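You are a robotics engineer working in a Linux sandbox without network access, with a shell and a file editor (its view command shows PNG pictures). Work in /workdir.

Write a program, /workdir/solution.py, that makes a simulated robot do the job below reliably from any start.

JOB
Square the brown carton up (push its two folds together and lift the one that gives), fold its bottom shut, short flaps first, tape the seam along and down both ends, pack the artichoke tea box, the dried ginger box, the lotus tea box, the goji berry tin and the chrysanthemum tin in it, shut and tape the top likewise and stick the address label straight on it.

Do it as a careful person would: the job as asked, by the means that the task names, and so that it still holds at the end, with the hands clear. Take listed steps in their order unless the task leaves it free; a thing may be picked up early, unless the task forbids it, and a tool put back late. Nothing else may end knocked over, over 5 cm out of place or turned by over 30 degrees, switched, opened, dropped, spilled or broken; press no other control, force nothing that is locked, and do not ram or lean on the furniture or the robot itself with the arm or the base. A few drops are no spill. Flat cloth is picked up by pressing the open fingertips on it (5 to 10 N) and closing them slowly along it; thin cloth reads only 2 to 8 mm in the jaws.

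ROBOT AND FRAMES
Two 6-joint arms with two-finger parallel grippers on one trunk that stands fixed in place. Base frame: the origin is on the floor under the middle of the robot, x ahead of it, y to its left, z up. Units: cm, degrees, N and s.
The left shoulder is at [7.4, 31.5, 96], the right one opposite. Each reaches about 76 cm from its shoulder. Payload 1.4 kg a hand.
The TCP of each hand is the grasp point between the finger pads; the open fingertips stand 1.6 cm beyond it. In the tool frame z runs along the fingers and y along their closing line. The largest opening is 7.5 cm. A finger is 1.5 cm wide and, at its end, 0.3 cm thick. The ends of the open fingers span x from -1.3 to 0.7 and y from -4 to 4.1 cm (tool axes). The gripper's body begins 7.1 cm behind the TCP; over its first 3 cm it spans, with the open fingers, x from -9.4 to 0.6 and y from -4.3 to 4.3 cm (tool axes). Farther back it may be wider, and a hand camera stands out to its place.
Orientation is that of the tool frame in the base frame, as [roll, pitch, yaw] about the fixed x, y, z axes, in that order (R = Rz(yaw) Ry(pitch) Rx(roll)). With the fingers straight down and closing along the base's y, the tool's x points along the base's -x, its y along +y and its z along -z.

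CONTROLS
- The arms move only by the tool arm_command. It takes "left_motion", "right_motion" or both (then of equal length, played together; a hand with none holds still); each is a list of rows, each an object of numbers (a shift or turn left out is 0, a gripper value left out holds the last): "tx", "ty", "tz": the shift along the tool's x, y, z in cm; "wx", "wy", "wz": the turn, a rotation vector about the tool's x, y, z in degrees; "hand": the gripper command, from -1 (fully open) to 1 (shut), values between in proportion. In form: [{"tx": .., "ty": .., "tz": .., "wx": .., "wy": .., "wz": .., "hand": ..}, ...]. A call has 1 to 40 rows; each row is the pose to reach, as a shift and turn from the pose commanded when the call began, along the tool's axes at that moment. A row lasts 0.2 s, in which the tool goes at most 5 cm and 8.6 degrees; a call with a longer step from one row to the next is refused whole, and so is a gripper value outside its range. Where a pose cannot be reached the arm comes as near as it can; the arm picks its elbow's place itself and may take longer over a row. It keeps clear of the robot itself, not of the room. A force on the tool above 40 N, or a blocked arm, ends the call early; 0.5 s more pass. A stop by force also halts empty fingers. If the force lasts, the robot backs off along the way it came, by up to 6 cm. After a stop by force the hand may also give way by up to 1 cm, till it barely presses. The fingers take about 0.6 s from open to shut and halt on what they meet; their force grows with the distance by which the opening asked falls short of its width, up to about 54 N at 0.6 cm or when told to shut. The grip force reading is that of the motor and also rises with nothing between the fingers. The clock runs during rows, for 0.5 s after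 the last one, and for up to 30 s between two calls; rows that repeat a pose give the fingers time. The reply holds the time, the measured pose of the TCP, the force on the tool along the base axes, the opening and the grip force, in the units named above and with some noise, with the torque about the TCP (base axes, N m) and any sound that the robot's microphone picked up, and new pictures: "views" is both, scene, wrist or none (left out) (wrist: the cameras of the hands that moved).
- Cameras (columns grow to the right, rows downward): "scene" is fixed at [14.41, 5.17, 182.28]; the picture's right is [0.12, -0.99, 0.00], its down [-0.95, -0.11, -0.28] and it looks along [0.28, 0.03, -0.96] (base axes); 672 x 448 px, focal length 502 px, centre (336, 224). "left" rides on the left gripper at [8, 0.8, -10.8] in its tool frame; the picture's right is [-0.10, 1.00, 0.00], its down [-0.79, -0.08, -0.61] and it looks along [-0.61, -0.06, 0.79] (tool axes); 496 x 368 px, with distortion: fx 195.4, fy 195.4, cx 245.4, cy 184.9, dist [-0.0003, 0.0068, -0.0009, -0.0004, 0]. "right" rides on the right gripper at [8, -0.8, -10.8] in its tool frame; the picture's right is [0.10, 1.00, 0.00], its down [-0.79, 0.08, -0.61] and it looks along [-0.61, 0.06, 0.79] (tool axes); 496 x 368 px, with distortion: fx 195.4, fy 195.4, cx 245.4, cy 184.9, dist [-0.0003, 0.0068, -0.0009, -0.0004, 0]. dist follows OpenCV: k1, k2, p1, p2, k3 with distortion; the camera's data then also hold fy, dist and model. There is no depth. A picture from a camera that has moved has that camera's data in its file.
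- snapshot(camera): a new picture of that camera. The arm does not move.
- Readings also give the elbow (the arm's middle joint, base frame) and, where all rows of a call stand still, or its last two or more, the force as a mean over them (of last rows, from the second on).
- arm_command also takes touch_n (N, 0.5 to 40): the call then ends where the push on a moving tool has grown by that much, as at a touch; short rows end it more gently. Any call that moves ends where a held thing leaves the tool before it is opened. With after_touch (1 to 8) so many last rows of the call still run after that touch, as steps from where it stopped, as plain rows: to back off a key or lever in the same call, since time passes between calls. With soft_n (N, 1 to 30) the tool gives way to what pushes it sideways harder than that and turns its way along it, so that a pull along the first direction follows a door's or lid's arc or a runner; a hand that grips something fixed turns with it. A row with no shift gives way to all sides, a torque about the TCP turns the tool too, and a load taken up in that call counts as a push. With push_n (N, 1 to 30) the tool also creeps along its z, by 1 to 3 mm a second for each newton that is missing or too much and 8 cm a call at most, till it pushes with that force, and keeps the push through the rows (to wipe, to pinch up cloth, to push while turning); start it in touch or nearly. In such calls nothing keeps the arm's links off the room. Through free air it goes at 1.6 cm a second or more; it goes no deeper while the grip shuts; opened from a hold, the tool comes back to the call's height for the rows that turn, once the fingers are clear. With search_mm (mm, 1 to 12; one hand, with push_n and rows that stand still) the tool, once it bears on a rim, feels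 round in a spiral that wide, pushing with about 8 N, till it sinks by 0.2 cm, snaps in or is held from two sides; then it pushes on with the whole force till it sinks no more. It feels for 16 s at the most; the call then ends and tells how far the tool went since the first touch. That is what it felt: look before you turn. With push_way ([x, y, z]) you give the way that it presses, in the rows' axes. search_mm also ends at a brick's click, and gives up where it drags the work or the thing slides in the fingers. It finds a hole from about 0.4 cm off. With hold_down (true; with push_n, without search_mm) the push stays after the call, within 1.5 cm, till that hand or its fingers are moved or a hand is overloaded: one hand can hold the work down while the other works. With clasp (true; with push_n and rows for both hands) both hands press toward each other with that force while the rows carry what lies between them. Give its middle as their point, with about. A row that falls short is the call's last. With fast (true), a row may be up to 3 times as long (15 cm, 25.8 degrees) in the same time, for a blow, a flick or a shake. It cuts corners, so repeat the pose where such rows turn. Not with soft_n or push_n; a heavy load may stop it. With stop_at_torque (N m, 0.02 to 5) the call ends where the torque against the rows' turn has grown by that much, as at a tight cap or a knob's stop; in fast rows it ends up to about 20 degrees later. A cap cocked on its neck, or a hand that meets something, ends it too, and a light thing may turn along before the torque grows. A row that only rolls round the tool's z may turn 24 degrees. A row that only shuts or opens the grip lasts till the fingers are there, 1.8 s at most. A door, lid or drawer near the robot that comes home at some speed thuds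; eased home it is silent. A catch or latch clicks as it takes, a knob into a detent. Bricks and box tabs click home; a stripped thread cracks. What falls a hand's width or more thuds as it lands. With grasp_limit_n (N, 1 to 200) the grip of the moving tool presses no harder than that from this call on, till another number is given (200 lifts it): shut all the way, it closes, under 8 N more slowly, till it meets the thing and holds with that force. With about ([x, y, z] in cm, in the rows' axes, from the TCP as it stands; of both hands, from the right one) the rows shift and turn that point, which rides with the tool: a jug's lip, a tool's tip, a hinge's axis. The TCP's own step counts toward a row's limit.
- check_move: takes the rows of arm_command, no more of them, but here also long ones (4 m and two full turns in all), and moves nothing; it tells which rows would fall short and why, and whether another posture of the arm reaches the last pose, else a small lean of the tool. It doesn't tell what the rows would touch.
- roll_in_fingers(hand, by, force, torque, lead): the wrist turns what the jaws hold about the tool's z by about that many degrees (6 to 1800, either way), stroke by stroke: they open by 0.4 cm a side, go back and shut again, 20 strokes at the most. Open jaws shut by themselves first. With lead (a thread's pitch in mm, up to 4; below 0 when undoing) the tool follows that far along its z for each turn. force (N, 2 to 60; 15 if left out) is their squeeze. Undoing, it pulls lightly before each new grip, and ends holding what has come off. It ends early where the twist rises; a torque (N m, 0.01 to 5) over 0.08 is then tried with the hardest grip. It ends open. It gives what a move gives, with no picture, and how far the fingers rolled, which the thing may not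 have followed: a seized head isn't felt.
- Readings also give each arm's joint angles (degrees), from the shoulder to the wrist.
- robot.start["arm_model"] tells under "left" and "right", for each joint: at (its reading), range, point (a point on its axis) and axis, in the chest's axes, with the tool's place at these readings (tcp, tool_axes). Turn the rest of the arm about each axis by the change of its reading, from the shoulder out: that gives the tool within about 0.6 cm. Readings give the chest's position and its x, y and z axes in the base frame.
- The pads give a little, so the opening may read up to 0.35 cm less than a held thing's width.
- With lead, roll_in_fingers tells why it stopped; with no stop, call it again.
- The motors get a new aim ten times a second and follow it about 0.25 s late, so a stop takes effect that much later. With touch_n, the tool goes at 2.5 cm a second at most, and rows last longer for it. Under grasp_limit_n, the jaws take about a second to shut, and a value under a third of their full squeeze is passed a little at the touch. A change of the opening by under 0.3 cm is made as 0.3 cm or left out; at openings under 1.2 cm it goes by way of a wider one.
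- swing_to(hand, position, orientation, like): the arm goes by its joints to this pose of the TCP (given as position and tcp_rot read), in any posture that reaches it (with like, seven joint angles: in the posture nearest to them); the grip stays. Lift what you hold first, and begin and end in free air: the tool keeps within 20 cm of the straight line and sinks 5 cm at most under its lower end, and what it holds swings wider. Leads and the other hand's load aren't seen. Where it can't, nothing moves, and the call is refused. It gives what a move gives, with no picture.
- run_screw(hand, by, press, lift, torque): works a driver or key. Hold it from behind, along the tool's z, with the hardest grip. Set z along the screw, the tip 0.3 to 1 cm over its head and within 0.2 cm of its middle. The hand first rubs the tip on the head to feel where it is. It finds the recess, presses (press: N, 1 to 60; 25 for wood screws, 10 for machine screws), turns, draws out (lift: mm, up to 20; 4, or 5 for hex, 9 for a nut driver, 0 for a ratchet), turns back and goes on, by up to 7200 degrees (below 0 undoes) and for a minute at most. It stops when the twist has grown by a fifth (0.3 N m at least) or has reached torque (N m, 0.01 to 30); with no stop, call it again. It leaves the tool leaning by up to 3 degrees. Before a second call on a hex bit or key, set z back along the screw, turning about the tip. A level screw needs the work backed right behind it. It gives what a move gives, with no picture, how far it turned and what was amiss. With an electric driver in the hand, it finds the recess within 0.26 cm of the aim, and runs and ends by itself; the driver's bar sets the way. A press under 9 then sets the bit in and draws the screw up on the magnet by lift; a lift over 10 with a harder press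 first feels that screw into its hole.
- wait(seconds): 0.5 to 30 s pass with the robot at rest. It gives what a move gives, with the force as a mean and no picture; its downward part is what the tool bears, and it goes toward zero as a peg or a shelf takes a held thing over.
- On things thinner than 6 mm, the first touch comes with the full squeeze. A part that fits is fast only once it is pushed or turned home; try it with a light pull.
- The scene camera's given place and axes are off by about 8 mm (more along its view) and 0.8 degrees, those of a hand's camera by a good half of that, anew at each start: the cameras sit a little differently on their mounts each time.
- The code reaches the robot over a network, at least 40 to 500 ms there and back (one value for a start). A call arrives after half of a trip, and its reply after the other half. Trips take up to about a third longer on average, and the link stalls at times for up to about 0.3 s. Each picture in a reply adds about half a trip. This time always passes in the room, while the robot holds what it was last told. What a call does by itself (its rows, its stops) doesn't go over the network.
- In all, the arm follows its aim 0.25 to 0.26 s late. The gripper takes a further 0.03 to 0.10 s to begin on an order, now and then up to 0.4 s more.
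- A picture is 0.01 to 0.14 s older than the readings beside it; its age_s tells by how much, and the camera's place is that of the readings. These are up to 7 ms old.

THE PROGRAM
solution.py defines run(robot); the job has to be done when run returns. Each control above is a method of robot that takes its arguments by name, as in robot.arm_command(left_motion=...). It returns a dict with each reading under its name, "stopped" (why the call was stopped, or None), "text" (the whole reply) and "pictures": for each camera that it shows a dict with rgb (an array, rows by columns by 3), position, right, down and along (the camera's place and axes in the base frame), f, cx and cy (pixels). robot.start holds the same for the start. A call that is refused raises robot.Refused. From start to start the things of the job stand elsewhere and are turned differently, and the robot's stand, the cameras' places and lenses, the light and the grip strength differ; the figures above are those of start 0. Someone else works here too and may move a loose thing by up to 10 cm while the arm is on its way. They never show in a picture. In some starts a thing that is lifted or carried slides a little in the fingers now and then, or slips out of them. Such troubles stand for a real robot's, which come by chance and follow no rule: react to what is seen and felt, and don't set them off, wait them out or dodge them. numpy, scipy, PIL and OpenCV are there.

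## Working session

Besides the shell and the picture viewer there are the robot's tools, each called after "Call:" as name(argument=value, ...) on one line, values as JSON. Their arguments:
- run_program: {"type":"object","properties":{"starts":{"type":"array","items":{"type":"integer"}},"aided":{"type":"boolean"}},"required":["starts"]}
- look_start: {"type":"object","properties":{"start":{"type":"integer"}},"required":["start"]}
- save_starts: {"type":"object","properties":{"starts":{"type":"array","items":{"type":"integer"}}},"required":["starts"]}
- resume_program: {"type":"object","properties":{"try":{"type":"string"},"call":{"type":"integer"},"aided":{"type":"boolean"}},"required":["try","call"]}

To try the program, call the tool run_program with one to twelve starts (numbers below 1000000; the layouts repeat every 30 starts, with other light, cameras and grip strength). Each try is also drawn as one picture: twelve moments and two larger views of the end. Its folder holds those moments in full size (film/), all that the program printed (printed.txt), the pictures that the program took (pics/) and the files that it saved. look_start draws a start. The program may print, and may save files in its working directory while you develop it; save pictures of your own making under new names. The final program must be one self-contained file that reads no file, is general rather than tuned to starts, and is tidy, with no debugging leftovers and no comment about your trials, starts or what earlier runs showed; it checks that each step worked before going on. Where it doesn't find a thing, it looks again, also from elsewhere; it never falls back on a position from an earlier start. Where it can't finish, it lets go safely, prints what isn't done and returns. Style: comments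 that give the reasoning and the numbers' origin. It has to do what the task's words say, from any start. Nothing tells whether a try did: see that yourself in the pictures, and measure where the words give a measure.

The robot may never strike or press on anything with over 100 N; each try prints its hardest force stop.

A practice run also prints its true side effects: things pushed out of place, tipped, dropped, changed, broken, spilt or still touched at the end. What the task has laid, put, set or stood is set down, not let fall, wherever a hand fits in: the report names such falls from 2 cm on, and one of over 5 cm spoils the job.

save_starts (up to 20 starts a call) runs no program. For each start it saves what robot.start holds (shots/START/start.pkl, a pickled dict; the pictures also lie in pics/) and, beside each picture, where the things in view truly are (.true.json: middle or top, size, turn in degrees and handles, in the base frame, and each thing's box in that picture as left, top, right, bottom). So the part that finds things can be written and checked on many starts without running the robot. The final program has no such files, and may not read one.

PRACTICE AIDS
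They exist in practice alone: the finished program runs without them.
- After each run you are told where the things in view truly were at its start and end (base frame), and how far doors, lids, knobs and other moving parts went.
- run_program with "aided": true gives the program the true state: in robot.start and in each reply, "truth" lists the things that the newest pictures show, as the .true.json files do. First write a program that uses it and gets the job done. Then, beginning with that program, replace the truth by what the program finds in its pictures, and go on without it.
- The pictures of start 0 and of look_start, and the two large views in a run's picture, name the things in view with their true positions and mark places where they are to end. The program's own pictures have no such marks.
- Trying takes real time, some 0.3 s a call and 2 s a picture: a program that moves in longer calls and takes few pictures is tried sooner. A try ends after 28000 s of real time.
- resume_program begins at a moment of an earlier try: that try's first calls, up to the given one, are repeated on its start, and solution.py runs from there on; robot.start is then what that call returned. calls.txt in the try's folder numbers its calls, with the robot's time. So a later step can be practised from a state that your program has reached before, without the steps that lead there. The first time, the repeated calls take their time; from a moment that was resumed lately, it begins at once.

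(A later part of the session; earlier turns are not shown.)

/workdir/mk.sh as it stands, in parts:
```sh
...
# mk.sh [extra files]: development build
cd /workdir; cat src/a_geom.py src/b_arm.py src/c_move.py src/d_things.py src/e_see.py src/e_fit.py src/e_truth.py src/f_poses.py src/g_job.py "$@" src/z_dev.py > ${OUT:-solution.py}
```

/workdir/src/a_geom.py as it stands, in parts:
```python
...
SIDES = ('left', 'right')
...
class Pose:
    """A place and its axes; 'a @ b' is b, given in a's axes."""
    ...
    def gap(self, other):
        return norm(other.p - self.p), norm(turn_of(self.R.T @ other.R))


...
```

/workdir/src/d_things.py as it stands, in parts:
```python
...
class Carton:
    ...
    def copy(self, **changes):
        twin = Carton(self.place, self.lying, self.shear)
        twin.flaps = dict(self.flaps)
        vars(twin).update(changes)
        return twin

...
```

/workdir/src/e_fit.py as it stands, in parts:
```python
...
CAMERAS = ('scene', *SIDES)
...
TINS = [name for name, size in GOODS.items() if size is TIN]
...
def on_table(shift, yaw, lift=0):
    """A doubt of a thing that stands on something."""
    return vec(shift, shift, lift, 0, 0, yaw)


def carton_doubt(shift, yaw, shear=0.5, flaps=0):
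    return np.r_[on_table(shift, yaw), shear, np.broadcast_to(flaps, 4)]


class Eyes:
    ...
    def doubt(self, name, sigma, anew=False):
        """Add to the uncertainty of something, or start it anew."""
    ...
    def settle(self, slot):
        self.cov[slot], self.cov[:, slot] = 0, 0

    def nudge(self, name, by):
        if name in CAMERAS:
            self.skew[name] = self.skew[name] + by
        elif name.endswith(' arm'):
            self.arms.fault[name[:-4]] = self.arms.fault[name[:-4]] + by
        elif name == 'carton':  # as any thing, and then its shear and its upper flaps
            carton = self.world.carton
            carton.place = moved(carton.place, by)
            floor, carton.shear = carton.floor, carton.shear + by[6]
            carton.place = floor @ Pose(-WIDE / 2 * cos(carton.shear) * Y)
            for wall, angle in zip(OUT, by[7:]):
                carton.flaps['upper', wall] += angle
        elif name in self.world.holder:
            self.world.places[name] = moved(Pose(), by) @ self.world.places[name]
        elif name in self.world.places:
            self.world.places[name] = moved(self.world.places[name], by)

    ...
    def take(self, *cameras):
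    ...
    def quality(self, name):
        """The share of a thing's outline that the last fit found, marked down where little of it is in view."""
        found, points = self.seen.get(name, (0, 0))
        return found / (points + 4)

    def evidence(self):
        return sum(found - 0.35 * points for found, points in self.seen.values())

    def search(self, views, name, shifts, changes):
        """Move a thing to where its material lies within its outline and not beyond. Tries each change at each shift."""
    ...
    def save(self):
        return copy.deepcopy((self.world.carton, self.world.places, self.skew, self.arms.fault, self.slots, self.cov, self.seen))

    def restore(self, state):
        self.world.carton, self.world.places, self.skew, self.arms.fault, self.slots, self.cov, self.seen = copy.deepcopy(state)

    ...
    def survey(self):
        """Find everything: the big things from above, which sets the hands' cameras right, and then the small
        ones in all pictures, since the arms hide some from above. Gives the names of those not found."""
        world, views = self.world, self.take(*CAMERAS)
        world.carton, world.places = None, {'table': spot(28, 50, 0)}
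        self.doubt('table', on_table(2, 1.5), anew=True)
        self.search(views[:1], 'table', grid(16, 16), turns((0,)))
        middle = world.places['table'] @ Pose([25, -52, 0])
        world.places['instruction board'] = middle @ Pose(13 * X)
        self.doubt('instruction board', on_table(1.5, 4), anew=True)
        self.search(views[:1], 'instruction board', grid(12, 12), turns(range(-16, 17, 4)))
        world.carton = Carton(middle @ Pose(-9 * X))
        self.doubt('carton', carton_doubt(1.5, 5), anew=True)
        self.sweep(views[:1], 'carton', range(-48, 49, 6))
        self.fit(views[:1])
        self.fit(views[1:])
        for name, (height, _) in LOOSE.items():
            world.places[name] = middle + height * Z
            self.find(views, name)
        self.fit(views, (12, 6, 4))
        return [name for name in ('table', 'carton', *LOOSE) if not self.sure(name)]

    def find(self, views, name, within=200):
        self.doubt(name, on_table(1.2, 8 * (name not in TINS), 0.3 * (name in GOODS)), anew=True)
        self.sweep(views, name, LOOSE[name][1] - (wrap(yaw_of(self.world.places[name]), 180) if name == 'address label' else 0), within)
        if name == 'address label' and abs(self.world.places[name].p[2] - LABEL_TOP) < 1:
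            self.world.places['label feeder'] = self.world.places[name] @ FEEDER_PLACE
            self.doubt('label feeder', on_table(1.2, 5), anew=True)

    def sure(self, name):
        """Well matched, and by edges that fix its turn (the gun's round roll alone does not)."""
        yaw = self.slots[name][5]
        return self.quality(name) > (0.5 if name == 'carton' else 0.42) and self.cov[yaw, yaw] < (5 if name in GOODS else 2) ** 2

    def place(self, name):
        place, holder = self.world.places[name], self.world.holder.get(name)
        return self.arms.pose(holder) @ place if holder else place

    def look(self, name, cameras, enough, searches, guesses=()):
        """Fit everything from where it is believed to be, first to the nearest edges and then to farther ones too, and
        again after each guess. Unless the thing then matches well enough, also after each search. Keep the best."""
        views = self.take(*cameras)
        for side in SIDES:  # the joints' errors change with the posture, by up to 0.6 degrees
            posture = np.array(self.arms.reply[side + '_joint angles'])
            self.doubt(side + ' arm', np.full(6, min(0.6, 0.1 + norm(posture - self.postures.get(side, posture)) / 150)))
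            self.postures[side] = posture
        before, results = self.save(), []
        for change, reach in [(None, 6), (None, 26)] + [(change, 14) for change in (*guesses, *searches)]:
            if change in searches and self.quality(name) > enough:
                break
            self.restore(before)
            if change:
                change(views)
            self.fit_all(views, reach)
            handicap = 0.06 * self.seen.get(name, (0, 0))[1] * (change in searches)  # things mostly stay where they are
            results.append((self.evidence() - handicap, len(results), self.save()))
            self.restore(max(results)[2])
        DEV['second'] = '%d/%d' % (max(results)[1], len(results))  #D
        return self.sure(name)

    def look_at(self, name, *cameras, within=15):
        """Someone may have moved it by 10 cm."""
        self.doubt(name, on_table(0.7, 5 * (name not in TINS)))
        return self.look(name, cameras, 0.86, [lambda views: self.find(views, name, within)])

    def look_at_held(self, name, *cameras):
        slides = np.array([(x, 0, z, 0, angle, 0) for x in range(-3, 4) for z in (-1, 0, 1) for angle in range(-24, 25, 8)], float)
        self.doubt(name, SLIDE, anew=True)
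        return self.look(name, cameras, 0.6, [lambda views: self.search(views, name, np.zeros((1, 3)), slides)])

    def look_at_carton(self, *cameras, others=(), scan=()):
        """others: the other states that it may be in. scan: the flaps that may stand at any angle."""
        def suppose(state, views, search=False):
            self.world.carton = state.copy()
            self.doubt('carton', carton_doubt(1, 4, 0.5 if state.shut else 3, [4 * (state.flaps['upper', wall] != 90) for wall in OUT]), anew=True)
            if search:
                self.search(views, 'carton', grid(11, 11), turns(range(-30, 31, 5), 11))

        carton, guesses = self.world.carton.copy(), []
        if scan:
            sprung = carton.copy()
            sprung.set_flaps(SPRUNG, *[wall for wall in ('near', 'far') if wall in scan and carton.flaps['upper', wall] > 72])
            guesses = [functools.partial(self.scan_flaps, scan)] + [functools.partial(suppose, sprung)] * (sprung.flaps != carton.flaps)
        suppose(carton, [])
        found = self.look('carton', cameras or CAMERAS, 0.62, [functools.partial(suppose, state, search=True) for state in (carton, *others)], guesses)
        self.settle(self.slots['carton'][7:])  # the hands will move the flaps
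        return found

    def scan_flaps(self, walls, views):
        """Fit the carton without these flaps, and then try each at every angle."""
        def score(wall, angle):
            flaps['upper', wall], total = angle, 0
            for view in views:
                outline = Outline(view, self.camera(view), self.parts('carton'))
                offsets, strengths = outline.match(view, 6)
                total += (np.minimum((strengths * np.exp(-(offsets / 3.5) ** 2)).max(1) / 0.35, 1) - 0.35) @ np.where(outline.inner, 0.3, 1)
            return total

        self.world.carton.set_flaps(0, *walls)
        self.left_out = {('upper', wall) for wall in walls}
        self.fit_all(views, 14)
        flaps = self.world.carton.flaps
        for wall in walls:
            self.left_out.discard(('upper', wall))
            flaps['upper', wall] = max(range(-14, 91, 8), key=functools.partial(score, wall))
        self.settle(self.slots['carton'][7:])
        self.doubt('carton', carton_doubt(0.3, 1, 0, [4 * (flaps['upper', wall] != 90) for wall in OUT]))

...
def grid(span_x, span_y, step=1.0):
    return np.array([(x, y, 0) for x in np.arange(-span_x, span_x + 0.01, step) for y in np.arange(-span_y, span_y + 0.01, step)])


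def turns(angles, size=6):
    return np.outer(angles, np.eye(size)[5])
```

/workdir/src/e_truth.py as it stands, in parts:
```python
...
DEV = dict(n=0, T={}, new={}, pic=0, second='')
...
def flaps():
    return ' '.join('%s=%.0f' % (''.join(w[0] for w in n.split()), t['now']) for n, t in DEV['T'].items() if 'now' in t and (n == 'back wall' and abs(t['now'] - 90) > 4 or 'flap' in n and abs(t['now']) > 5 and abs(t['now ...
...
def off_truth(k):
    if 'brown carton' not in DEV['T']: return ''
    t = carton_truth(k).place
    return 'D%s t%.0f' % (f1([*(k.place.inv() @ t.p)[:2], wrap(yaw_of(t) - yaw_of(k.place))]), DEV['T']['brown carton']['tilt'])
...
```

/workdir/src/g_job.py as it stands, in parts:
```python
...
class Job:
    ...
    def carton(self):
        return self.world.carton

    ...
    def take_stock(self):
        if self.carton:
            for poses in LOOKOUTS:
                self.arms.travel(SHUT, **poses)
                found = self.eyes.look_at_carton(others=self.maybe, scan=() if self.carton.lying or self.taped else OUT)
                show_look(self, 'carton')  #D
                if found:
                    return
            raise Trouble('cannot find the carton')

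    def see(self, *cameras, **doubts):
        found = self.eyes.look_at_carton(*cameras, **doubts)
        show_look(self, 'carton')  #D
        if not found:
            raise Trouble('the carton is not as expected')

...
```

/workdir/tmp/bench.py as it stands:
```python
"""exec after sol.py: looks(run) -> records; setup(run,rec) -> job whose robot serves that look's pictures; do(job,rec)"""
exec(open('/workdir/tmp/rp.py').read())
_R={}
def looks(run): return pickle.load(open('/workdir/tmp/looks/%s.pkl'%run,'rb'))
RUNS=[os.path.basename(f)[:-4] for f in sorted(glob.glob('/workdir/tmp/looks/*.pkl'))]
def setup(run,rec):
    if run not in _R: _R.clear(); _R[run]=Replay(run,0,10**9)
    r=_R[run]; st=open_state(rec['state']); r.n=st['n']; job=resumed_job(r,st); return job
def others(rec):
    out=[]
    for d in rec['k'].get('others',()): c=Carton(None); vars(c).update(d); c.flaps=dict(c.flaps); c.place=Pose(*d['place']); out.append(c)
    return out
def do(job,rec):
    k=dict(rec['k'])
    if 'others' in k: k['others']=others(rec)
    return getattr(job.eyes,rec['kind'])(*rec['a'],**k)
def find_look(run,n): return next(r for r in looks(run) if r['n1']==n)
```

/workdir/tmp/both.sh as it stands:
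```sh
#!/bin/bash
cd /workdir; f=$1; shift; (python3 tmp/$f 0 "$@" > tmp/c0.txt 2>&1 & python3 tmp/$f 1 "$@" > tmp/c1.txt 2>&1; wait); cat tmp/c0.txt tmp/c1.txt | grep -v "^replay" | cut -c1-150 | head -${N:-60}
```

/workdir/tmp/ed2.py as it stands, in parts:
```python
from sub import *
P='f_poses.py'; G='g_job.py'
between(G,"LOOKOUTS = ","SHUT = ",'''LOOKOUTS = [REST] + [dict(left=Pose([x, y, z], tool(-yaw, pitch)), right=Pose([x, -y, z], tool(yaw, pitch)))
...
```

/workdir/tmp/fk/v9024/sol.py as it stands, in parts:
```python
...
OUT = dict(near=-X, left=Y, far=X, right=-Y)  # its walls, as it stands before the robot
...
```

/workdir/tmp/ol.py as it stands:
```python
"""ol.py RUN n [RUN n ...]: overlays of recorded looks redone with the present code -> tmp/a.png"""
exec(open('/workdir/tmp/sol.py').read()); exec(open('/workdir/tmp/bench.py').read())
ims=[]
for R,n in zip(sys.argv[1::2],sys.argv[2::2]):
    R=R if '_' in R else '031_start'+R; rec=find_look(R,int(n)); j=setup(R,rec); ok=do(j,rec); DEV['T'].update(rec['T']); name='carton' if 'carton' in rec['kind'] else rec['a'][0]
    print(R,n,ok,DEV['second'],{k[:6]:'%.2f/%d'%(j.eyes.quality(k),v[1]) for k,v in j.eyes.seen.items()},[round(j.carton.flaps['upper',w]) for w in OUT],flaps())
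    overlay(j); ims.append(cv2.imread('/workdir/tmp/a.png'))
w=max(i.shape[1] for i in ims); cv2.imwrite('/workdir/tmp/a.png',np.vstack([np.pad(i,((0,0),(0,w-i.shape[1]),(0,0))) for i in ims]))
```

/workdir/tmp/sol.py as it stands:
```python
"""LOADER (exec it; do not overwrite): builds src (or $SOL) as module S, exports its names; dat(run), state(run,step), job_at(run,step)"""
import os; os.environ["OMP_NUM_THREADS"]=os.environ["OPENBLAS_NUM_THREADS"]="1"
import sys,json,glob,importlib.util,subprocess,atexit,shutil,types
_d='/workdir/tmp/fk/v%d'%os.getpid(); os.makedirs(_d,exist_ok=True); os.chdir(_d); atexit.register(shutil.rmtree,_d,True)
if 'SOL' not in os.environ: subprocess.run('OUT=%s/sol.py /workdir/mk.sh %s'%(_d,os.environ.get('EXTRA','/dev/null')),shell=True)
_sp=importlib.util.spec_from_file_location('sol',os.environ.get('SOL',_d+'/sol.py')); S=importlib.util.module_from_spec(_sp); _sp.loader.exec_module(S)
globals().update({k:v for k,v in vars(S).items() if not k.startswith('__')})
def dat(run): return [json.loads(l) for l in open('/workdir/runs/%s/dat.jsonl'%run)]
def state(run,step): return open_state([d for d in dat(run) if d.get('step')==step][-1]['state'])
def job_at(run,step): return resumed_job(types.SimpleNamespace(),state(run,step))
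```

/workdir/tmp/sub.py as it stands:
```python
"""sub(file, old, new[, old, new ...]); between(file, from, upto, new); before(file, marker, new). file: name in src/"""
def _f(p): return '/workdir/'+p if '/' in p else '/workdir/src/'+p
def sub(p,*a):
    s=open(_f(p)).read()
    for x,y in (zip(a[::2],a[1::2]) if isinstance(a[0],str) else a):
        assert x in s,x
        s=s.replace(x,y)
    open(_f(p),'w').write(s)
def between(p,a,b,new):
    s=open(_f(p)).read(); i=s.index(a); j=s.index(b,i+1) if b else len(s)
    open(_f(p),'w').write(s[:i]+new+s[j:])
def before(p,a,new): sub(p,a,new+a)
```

```bash
cd /workdir/tmp && python3 - <<'EOF'
from sub import *
sub('e_fit.py', "        return sum(found - 0.35 * points for found, points in self.seen.values())", '''        """An outline in the right place is found to about 0.72 of its length, and one in a wrong place to about 0.38."""
        return sum(found - 0.55 * points for found, points in self.seen.values())''',
"handicap = 0.06 * self.seen.get(name, (0, 0))[1] * (change in searches)", "handicap = 0.035 * self.seen.get(name, (0, 0))[1] * bool(change)",
"turns(range(-30, 31, 5), 11)", "turns(range(-48, 49, 6), 11)", "/ 0.35, 1) - 0.35) @", "/ 0.35, 1) - 0.5) @")
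EOF
./both.sh bc.py a | grep -v "bad 0"; E=3 ./both.sh bc.py m
```

```text
2 191 s5 q0.47/360 3/6 (12.2 -1.5 -2.6) sh-1 [0, 0, 0, 0] 0 prior 14.8 NO LYING
2 205 s5 q0.43/415 0/6 (12.2 -1.3 -2.6) sh-2 [-2, -4, 2, 7] 0 prior 12.2 NO LYING
2 217 s5 q0.50/324 1/6 (12.2 -1.3 -2.7) sh-1 [-4, -3, -6, 8] 0 prior 12.2  LYING
2 239 s5 q0.52/384 2/3 (12.2 -1.3 -2.5) sh-3 [-6, -4, -1, -3] 0 prior 12.3  LYING
step 5 15 bad 4 q [0.43 0.48 0.74] xy [ 0.8 12.3] yaw 2.6
t/look 2.5
1 360 s8 q0.69/325 3/4 (-0.5 0.3 1.0) sh-1 [-17, -1, 0, 1] 4 prior 1.8  
19 136 s4 q0.49/311 1/3 (-1.2 0.2 2.2) sh-0 [-40, -2, 0, -2] 0 prior 1.1 NO 
19 148 s4 q0.48/314 0/3 (-1.3 0.1 2.6) sh-0 [-40, -2, 0, -2] 0 prior 1.2 NO 
step 4 29 bad 2 q [0.48 0.67 0.79] xy [0.5 1.2] yaw 1.8
step 8 26 bad 1 q [0.62 0.7  0.75] xy [0.5 1. ] yaw 1.6
t/look 2.3
Still running in the background as job /tmp/bash_jobs.1000/9e0c05339e3a (pid 14383).
```

```bash
tail -n +12 /tmp/bash_jobs.1000/9e0c05339e3a/stdout | head -60; cd /workdir/tmp; python3 ol.py 2 191
```

```text
t/look 2.3
0 135 s4 q0.40/185 4/5 (-0.3 -3.0 0.5) sh0 [0, 0, 0, 0] 2 prior 0.1 NO 
2 136 s4 q0.37/219 1/5 (1.3 -5.7 -1.5) sh-1 [0, 0, 0, 0] 2 prior 1.6 NO 
2 191 s5 q0.47/360 3/6 (12.2 -1.5 -2.6) sh-1 [0, 0, 0, 0] 0 prior 14.8 NO LYING
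2 239 s5 q0.53/390 2/3 (12.2 -1.3 -2.7) sh-2 [-7, -3, -4, -3] 0 prior 12.3  LYING
24 135 s4 q0.37/203 4/5 (-0.0 -3.6 1.1) sh0 [0, 0, 0, 0] 2 prior 0.7 NO 
24 157 s4 q0.40/468 4/5 (1.2 -1.0 -8.5) sh-0 [0, 0, 0, 0] 2 prior 0.8 NO 
24 211 s7 q0.64/301 2/3 (-0.1 2.2 0.8) sh0 [1, 4, -1, -11] 0 prior 0.6  
24 229 s7 q0.21/251 2/3 (4.1 2.4 2.6) sh0 [-6, -2, -2, 0] 0 prior 0.8 NO 
24 247 s7 q0.51/287 2/3 (0.0 2.3 0.8) sh-0 [1, -2, -2, 5] 0 prior 0.6  
24 265 s7 q0.52/267 2/3 (-0.1 2.1 0.4) sh0 [2, -5, -1, 0] 0 prior 0.7  
24 288 s7 q0.53/277 2/3 (-0.2 2.1 0.8) sh0 [2, -4, -2, 0] 0 prior 0.6  
24 328 s8 q0.40/322 2/3 (0.3 1.1 4.7) sh0 [-2, -5, 3, -2] 0 prior 0.5 NO 
step 1 15 bad 0 q [0.66 0.69 0.72] xy [0.6 0.9] yaw 1.3
step 2 1 bad 0 q [0.68 0.68 0.68] xy [0.1 0.1] yaw 0.5
step 3 12 bad 0 q [0.59 0.69 0.72] xy [0.6 1.3] yaw 1.7
step 4 11 bad 4 q [0.37 0.37 0.72] xy [1.1 3.6] yaw 2.4
step 5 5 bad 2 q [0.47 0.49 0.71] xy [ 0.4 12.3] yaw 2.7
step 6 3 bad 0 q [0.68 0.69 0.71] xy [0.8 1. ] yaw 1.0
step 7 8 bad 5 q [0.21 0.42 0.59] xy [2.1 3. ] yaw 1.4
step 8 5 bad 1 q [0.4  0.51 0.7 ] xy [1.1 1.2] yaw 3.2
step 9 3 bad 0 q [0.67 0.68 0.72] xy [0.9 0.9] yaw 0.9
step 10 2 bad 0 q [0.67 0.67 0.68] xy [0.9 0.9] yaw 0.8
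step 11 1 bad 0 q [0.55 0.55 0.55] xy [0.8 0.8] yaw 1.4
t/look 3.4
1 360 s8 q0.69/324 3/4 (-0.5 0.3 1.2) sh-1 [-17, -2, 0, 1] 4 prior 1.8  
1 433 s9 q0.32/254 4/5 (-0.4 -8.5 2.2) sh0 [0, 0, 0, 0] 2 prior 0.4 NO 
17 88 s3 q0.48/315 2/3 (0.0 -0.2 0.5) sh1 [-9, -1, 6, -7] 0 prior 0.3 NO 
17 166 s4 q0.48/198 1/5 (-0.1 3.7 1.0) sh-0 [1, 0, 0, 0] 2 prior 0.3 NO 
17 379 s8 q0.33/351 1/3 (0.4 8.0 0.3) sh-1 [2, 0, -2, 0] 0 prior 0.7 NO 
21 366 s8 q0.30/245 3/4 (-0.6 -17.1 -2.9) sh-1 [2, -4, -5, -12] 2 prior 0.5 NO 
21 414 s9 q0.34/248 4/5 (-0.4 -6.0 0.3) sh0 [0, 0, 0, 0] 2 prior 0.4 NO 
step 1 17 bad 0 q [0.65 0.7  0.74] xy [0.4 0.9] yaw 1.5
step 2 1 bad 0 q [0.65 0.65 0.65] xy [0.6 0.6] yaw 1.6
step 3 12 bad 1 q [0.48 0.64 0.68] xy [0.5 1.1] yaw 1.4
step 4 9 bad 1 q [0.48 0.63 0.77] xy [0.5 1.7] yaw 1.1
step 5 5 bad 0 q [0.67 0.7  0.76] xy [0.7 0.8] yaw 1.0
step 6 1 bad 0 q [0.73 0.73 0.73] xy [0.6 0.6] yaw 0.9
step 7 5 bad 0 q [0.7  0.7  0.72] xy [0.6 0.7] yaw 1.0
step 8 8 bad 3 q [0.3  0.32 0.7 ] xy [ 0.8 10.7] yaw 3.0
step 9 8 bad 2 q [0.32 0.34 0.74] xy [0.7 6.8] yaw 1.5
step 10 6 bad 0 q [0.62 0.64 0.68] xy [0.5 0.6] yaw 1.3
t/look 3.6
031_start2 191 False 3/6 {'tape g': '0.84/24', 'addres': '0.86/25', 'left': '0.82/18', 'carton': '0.47/360', 'lotus ': '0.85/32', 'instru': '0.78/206', 'dried ': '0.00/1', 'goji b': '0.54/19', 'right': '0.54/18', 'label ': '0.61/50', 'table': '0.74/132', 'chrysa': '0.85/46', 'artich': '0.68/24'} [90, 90, 90, 90] 
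```

View /workdir/tmp/a.png

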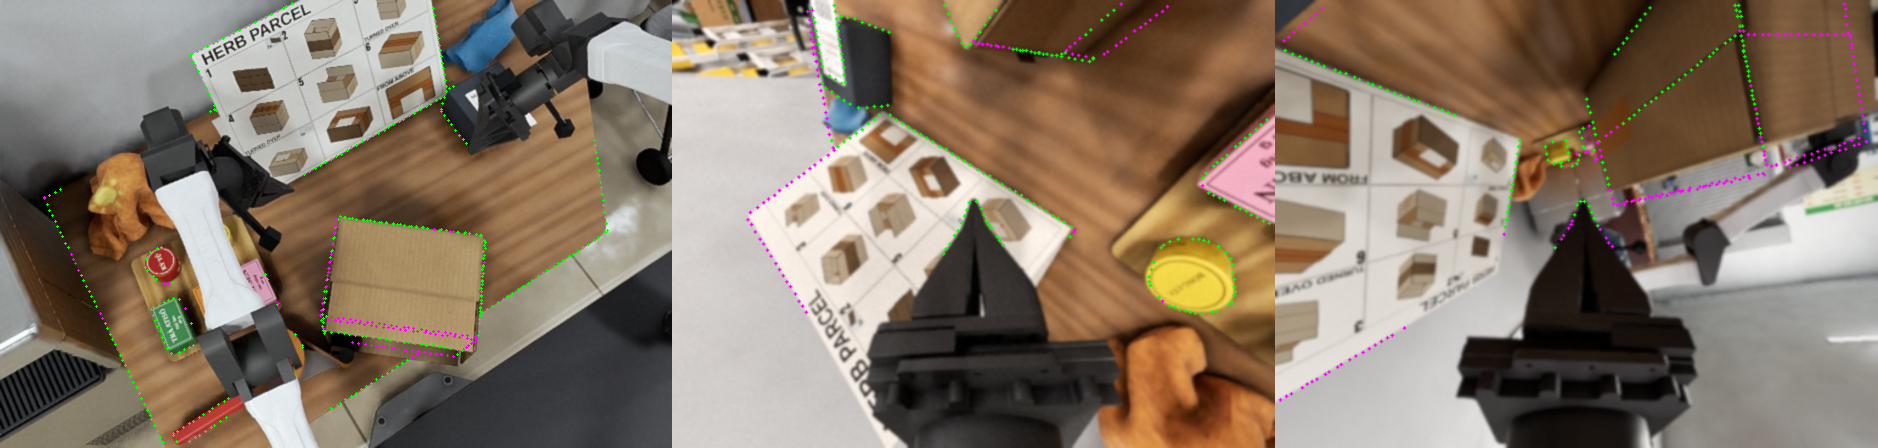

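```bash
cd /workdir/tmp && python3 - <<'EOF'
from sub import *
sub('e_fit.py', '''    def look(self, name, cameras, enough, searches, guesses=()):''', '''    def look(self, name, views, enough, searches, guesses=()):''',
'''        views = self.take(*cameras)
        for side in SIDES:  # the joints' errors''', '''        for side in SIDES:  # the joints' errors''',
"self.look(name, cameras, 0.86,", "self.look(name, self.take(*cameras), 0.86,", "self.look(name, cameras, 0.6,", "self.look(name, self.take(*cameras), 0.6,",
"    def look_at_carton(self, *cameras, others=(), scan=()):", "    def look_at_carton(self, others=(), scan=(), within=11):",
"grid(11, 11), turns(range(-48, 49, 6), 11))", "grid(within, within), turns(range(-48, 49, 6), 11))\n                self.search(views, 'carton', grid(1.5, 1.5, 0.5), turns((-4, -2, 0, 2, 4), 11))",
"        carton, guesses = self.world.carton.copy(), []\n", "        carton, guesses, views = self.world.carton.copy(), [], self.take(*CAMERAS)\n",
"        suppose(carton, [])\n", "        suppose(carton, views)\n",
'''        found = self.look('carton', cameras or CAMERAS, 0.62, [functools.partial(suppose, state, search=True) for state in (carton, *others)], guesses)
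        self.settle(self.slots['carton'][7:])  # the hands will move the flaps
        return found
''', '''        self.look('carton', views, 0.62, [functools.partial(suppose, state, search=True) for state in (carton, *others)], guesses)
        best = self.world.carton.copy()
        if self.quality('carton') < 0.62 or best.place.gap(carton.place)[0] > 3:  # it has parallel edges some 2 cm apart, and the fit may have caught the wrong ones
            suppose(best, views)
            self.look('carton', views, 0.68, [functools.partial(suppose, best.copy(place=best.place @ Pose(2.2 * out))) for out in OUT.values()])
        self.settle(self.slots['carton'][7:])  # the hands will move the flaps
        return self.sure('carton')
''')
sub('g_job.py', "scan=() if self.carton.lying or self.taped else OUT)", "scan=() if self.carton.lying or self.taped else OUT, within=18)",
"    def see(self, *cameras, **doubts):\n        found = self.eyes.look_at_carton(*cameras, **doubts)", "    def see(self, **doubts):\n        found = self.eyes.look_at_carton(**doubts)")
EOF
E=3 S="range(3,11)" ./both.sh bc.py m | grep -v "bad 0"
```

```text
2 191 s5 q0.49/359 3/6 (12.2 -1.6 -2.4) sh-2 [0, 0, 0, 0] 0 prior 14.8 NO LYING
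2 239 s5 q0.51/401 0/6 (12.2 -1.3 -2.5) sh-3 [-7, -5, -4, -4] 0 prior 12.3  LYING
24 157 s4 q0.28/320 0/6 (7.0 -5.1 3.9) sh1 [0, 0, 0, 0] 2 prior 0.8 NO 
24 229 s7 q0.20/243 0/6 (-8.6 -1.3 21.5) sh-0 [6, -1, -2, -2] 0 prior 0.8 NO 
step 4 11 bad 1 q [0.28 0.72 0.75] xy [0.7 1.7] yaw 2.4
step 5 5 bad 2 q [0.49 0.5  0.73] xy [ 0.4 12.3] yaw 2.5
step 7 8 bad 1 q [0.2  0.53 0.71] xy [0.8 3.5] yaw 7.3
t/look 6.3
1 433 s9 q0.36/227 5/6 (-0.3 -6.9 2.7) sh0 [0, 0, 0, 0] 2 prior 0.4 NO 
17 379 s8 q0.34/358 0/6 (0.4 8.0 -0.5) sh-2 [2, 0, -1, -1] 0 prior 0.7 NO 
21 366 s8 q0.29/238 0/6 (0.4 -18.4 2.8) sh-0 [-2, -2, -1, 1] 2 prior 0.5 NO 
21 414 s9 q0.40/215 5/6 (-0.4 -4.1 -0.0) sh-0 [0, 0, 0, 0] 2 prior 0.4 NO 
step 8 8 bad 2 q [0.29 0.33 0.72] xy [ 0.8 11.1] yaw 2.7
step 9 8 bad 2 q [0.36 0.38 0.76] xy [0.7 5. ] yaw 1.7
t/look 6.3
```

```bash
cd /workdir/tmp && python3 - <<'EOF'
from sub import *
sub('e_fit.py', '''        self.doubt(name, on_table(0.7, 5 * (name not in TINS)))
        return self.look(name, self.take(*cameras), 0.86, [lambda views: self.find(views, name, within)])
''', '''        self.doubt(name, on_table(0.7, 5 * (name not in TINS)))
        before = self.save()
        self.look(name, self.take(*cameras), 0.86, [lambda views: self.find(views, name, within)])
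        return self.accept(name, before)
''', '''        return self.look(name, self.take(*cameras), 0.6, [lambda views: self.search(views, name, np.zeros((1, 3)), slides)])
''', '''        before = self.save()
        self.look(name, self.take(*cameras), 0.6, [lambda views: self.search(views, name, np.zeros((1, 3)), slides)])
        return self.accept(name, before)
''', '''        DEV['second'] = '%d/%d' % (max(results)[1], len(results))  #D
        return self.sure(name)
''', '''        DEV['second'] = '%d/%d' % (max(results)[1], len(results))  #D

    def accept(self, name, before):
        """A fit that failed would mislead the next one."""
        if not self.sure(name):
            DEV['second'] += ' NO q%.2f %s ' % (self.quality(name), off_truth(self.world.carton) if name == 'carton' else '')  #D
            self.restore(before)
            self.seen = {}
        return self.sure(name)
''', "        carton, guesses, views = self.world.carton.copy(), [], self.take(*CAMERAS)\n", "        carton, guesses, before, views = self.world.carton.copy(), [], self.save(), self.take(*CAMERAS)\n",
"        return self.sure('carton')\n", "        return self.accept('carton', before)\n")
EOF
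./both.sh bg.py
```

```text
0 307 artich 2 q0.43/55 2/3 (-1.2 -0.3 0.5 0.9) prior 4.9 True
0 328 artich 2 q0.76/35 2/3 (-1.2 -0.9 1.1 1.3) prior 1.9 True
18 278 dried  2 q0.58/58 1/3 (-0.6 0.5 0.0 0.8) prior 0.9 True
18 317 artich 2 q0.88/46 2/3 (-1.7 0.1 0.7 1.6) prior 1.0 True
18 331 artich 2 q0.56/42 2/3 (-4.1 0.9 0.8 10.6) prior 2.0 True
18 345 artich 2 q0.00/0 2/3 NO q0.19   (-3.1 0.6 0.7 0.8) prior 3.3 False
24 281 goji b 2 q0.52/51 1/3 (-1.3 0.5 0.4 0.0) prior 1.0 True
24 379 tape g 2 q0.00/0 2/3 NO q0.60   (-9.2 8.9 0.0 -37.3) prior 12.8 False
4 234 lotus  2 q0.88/59 0/2 (-1.4 0.5 0.1 -0.1) prior 1.4 True
4 266 chrysa 2 q0.50/34 2/3 (-1.6 0.2 0.6 0.0) prior 7.7 True
4 273 chrysa 2 q0.00/0 2/3 NO q0.32   (-0.9 0.2 0.3 0.0) prior 0.9 False
4 295 chrysa 2 q0.82/26 2/3 (-1.5 0.4 0.4 -0.0) prior 1.3 True
4 313 dried  2 q0.93/57 1/2 (-1.5 0.3 0.1 0.6) prior 1.6 True
4 349 artich 2 q0.94/60 1/2 (-1.5 0.4 0.1 0.2) prior 1.6 True
Traceback (most recent call last):
  File "/workdir/tmp/bg.py", line 10, in <module>
    try: ok=do(j,rec)
            ~~^^^^^^^
  File "<string>", line 16, in do
  File "/workdir/tmp/fk/v14660/sol.py", line 1122, in look_at
    self.look(name, self.take(*cameras), 0.86, [lambda views: self.find(views, name, within)])
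    ~~~~~~~~~^^^^^^^^^^^^^^^^^^^^^^^^^^^^^^^^^^^^^^^^^^^^^^^^^^^^^^^^^^^^^^^^^^^^^^^^^^^^^^^^^
  File "/workdir/tmp/fk/v14660/sol.py", line 1104, in look
    self.fit_all(views, reach)
    ~~~~~~~~~~~~^^^^^^^^^^^^^^
  File "/workdir/tmp/fk/v14660/sol.py", line 990, in fit_all
    self.fit([view for view in views if view.name == 'scene'] or views, (reach, 5))
    ~~~~~~~~^^^^^^^^^^^^^^^^^^^^^^^^^^^^^^^^^^^^^^^^^^^^^^^^^^^^^^^^^^^^^^^^^^^^^^^
  File "/workdir/tmp/fk/v14660/sol.py", line 972, in fit
    np.concatenate, zip(*[self.measure(view, rate, reach) for view, rate in zip(views, rates)]))
                          ~~~~~~~~~~~~^^^^^^^^^^^^^^^^^^^
  File "/workdir/tmp/fk/v14660/sol.py", line 965, in measure
    return (np.einsum('ni,nij->nj', lever, rates[outline.part]), *outline.match(view, reach), noise, worth, owners, outline.inner)
                                           ~~~~~^^^^^^^^^^^^^^
IndexError: index 16 is out of bounds for axis 0 with size 15
1 283 goji b 2 q0.49/50 1/3 (-1.3 0.6 0.2 -0.0) prior 1.0 True
Traceback (most recent call last):
  File "/workdir/tmp/bg.py", line 10, in <module>
    try: ok=do(j,rec)
            ~~^^^^^^^
  File "<string>", line 16, in do
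  File "/workdir/tmp/fk/v14661/sol.py", line 1122, in look_at
    self.look(name, self.take(*cameras), 0.86, [lambda views: self.find(views, name, within)])
    ~~~~~~~~~^^^^^^^^^^^^^^^^^^^^^^^^^^^^^^^^^^^^^^^^^^^^^^^^^^^^^^^^^^^^^^^^^^^^^^^^^^^^^^^^^
  File "/workdir/tmp/fk/v14661/sol.py", line 1104, in look
    self.fit_all(views, reach)
    ~~~~~~~~~~~~^^^^^^^^^^^^^^
  File "/workdir/tmp/fk/v14661/sol.py", line 990, in fit_all
    self.fit([view for view in views if view.name == 'scene'] or views, (reach, 5))
    ~~~~~~~~^^^^^^^^^^^^^^^^^^^^^^^^^^^^^^^^^^^^^^^^^^^^^^^^^^^^^^^^^^^^^^^^^^^^^^^
  File "/workdir/tmp/fk/v14661/sol.py", line 972, in fit
    np.concatenate, zip(*[self.measure(view, rate, reach) for view, rate in zip(views, rates)]))
                          ~~~~~~~~~~~~^^^^^^^^^^^^^^^^^^^
  File "/workdir/tmp/fk/v14661/sol.py", line 965, in measure
    return (np.einsum('ni,nij->nj', lever, rates[outline.part]), *outline.match(view, reach), noise, worth, owners, outline.inner)
                                           ~~~~~^^^^^^^^^^^^^^
IndexError: index 16 is out of bounds for axis 0 with size 15
```

```bash
cd /workdir/tmp && python3 - <<'EOF'
from sub import *
sub('e_fit.py', "                carton.flaps['upper', wall] += angle\n", "                carton.flaps['upper', wall] += angle * (carton.flaps['upper', wall] != 90)  # a shut one stays shut\n",
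"[4 * (state.flaps['upper', wall] != 90) for wall in OUT]), anew=True)", "4), anew=True)",
"carton_doubt(0.3, 1, 0, [4 * (flaps['upper', wall] != 90) for wall in OUT]))", "carton_doubt(0.3, 1, 0, 4))")
EOF
./both.sh bg.py
```

```text
0 307 artich 2 q0.43/55 2/3 (-1.2 -0.3 0.5 0.9) prior 4.9 True
0 328 artich 2 q0.76/35 2/3 (-1.2 -0.9 1.1 1.3) prior 1.9 True
18 278 dried  2 q0.58/58 1/3 (-0.6 0.5 0.0 0.8) prior 0.9 True
18 317 artich 2 q0.88/46 2/3 (-1.7 0.1 0.7 1.6) prior 1.0 True
18 331 artich 2 q0.56/42 2/3 (-4.1 0.9 0.8 10.6) prior 2.0 True
18 345 artich 2 q0.00/0 2/3 NO q0.19   (-3.1 0.6 0.7 0.8) prior 3.3 False
24 281 goji b 2 q0.52/51 1/3 (-1.3 0.5 0.4 0.0) prior 1.0 True
24 379 tape g 2 q0.00/0 2/3 NO q0.60   (-9.2 8.9 0.0 -37.3) prior 12.8 False
4 234 lotus  2 q0.88/59 0/2 (-1.4 0.5 0.1 -0.1) prior 1.4 True
4 266 chrysa 2 q0.50/34 2/3 (-1.6 0.2 0.6 0.0) prior 7.7 True
4 273 chrysa 2 q0.00/0 2/3 NO q0.32   (-0.9 0.2 0.3 0.0) prior 0.9 False
4 295 chrysa 2 q0.82/26 2/3 (-1.5 0.4 0.4 -0.0) prior 1.3 True
4 313 dried  2 q0.93/57 1/2 (-1.5 0.3 0.1 0.6) prior 1.6 True
4 349 artich 2 q0.94/60 1/2 (-1.5 0.4 0.1 0.2) prior 1.6 True
4 494 addres 2 q0.00/0 1/3 NO q0.25   (-6.4 -1.3 0.0 9.1) prior 6.6 False
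tape gun 13 q [0.87 0.95] xy [0.7 1.3] z 0.0 yaw 2.1
address  4 q [0.23 0.82] xy [1. 5.] z 0.1 yaw 6.7
artichok 12 q [0.44 0.88] xy [1.1 3.1] z 0.8 yaw 2.6
dried gi 5 q [0.66 0.89] xy [0.7 1.2] z 0.1 yaw 1.5
lotus te 5 q [0.85 0.88] xy [0.5 1.1] z 0.1 yaw 1.0
goji ber 7 q [0.61 0.68] xy [1.1 1.4] z 0.6 yaw 0.0
chrysant 10 q [0.45 0.79] xy [1.  1.5] z 0.4 yaw 0.0
1 283 goji b 2 q0.49/50 1/3 (-1.3 0.6 0.2 -0.0) prior 1.0 True
1 483 addres 2 q0.00/0 1/3 NO q0.25   (-2.8 4.4 0.1 8.1) prior 5.3 False
17 243 lotus  2 q0.54/58 2/3 (-0.6 -0.4 -0.1 -1.3) prior 2.2 True
17 246 lotus  2 q0.00/0 1/3 NO q0.24   (-2.5 -0.4 -0.3 -1.4) prior 2.5 False
17 267 lotus  2 q0.00/0 1/3 NO q0.41   (0.3 -0.5 -0.4 0.2) prior 0.7 False
17 420 tape g 2 q0.82/160 1/3 (-2.6 1.9 0.0 -18.1) prior 4.8 True
17 423 tape g 2 q0.00/0 1/3 NO q0.77   (-3.1 2.1 0.0 -20.6) prior 3.8 False
19 119 tape g 2 q0.89/180 1/2 (-1.4 0.9 0.0 0.1) prior 4.2 True
21 293 goji b 2 q0.00/0 0/3 NO q0.42   (-0.6 -0.0 0.3 -0.0) prior 0.7 False
21 324 artich 2 q0.00/0 2/3 NO q0.00   (-10.9 -25.5 19.2 -27.4) prior 33.7 False
26 263 goji b 2 q0.54/45 1/3 (0.6 0.1 0.1 0.0) prior 0.5 True
26 314 artich 2 q0.00/0 2/3 NO q0.11   (9.1 -4.8 0.2 -88.1) prior 10.3 False
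26 318 artich 3 q0.00/0 2/3 NO q0.29   (9.1 -4.8 0.2 -88.1) prior 10.3 False
7 263 goji b 2 q0.55/49 2/3 (0.8 0.2 0.3 -0.0) prior 0.8 True
tape gun 14 q [0.83 0.93] xy [0.6 2.8] z 0.0 yaw 13.1
address  5 q [0.37 0.92] xy [0.7 3.5] z 0.1 yaw 5.4
artichok 8 q [0.   0.92] xy [ 1.1 15.5] z 5.9 yaw 88.1
dried gi 5 q [0.64 0.78] xy [0.7 0.9] z 0.2 yaw 1.6
lotus te 11 q [0.   0.83] xy [0.7 0.9] z 0.4 yaw 1.4
goji ber 9 q [0.39 0.6 ] xy [0.7 1.4] z 0.5 yaw 0.0
chrysant 5 q [0.77 0.88] xy [0.6 0.9] z 0.2 yaw 0.0
```

```bash
cd /workdir/tmp && sed -i "s/^ims=\[\]/ims=[]; Eyes.accept=lambda s,n,b: s.sure(n)/" ol.py && python3 ol.py 18 317 26 314 24 281 17 246 17 420 4 266 | cut -c1-260 && python3 -c "
import cv2,numpy as np
a=cv2.imread('/workdir/tmp/a.png'); a=np.hstack([a[:1344],a[1344:]]); cv2.imwrite('/workdir/tmp/a.png',cv2.resize(a,None,fx=.78,fy=.78,interpolation=cv2.INTER_AREA))"
```

```text
031_start18 317 True 2/3 {'label ': '0.71/37', 'carton': '0.42/153', 'addres': '0.88/28', 'artich': '0.88/46', 'left': '0.89/37', 'table': '0.85/178', 'tape g': '0.10/37', 'instru': '0.94/92'} [1, 2, -8, -2] ftf=-8
031_start26 314 False 2/3 {'label ': '0.84/26', 'carton': '0.70/119', 'addres': '0.85/23', 'artich': '0.11/37', 'left': '0.43/34', 'table': '0.91/173', 'tape g': '0.14/19', 'instru': '0.94/74'} [-1, 0, -7, 2] ftf=-8
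031_start24 281 True 1/3 {'label ': '0.85/36', 'carton': '0.69/142', 'goji b': '0.52/51', 'addres': '0.89/32', 'artich': '0.90/61', 'left': '0.45/39', 'table': '0.89/149', 'tape g': '0.03/63', 'instru': '0.87/129'} [-1, 5, -4, -1] 
031_start17 246 False 1/3 {'label ': '0.89/32', 'carton': '0.73/142', 'lotus ': '0.24/49', 'chrysa': '0.54/5', 'dried ': '0.86/31', 'addres': '0.88/28', 'artich': '0.49/43', 'left': '0.66/40', 'table': '0.82/206', 'tape g': '0.11/124', 'instru': '0.92/86'} [-1
031_start17 420 True 1/3 {'label ': '0.85/23', 'carton': '0.81/117', 'addres': '0.86/25', 'left': '0.73/40', 'table': '0.90/163', 'tape g': '0.82/160', 'instru': '0.88/90'} [90, 90, 90, 90] 
031_start4 266 True 2/3 {'label ': '0.82/29', 'carton': '0.69/196', 'goji b': '0.27/6', 'chrysa': '0.50/34', 'dried ': '0.81/19', 'addres': '0.86/24', 'artich': '0.53/11', 'left': '0.69/39', 'table': '0.92/156', 'tape g': '0.72/108', 'instru': '0.88/68'} [-1, 
```

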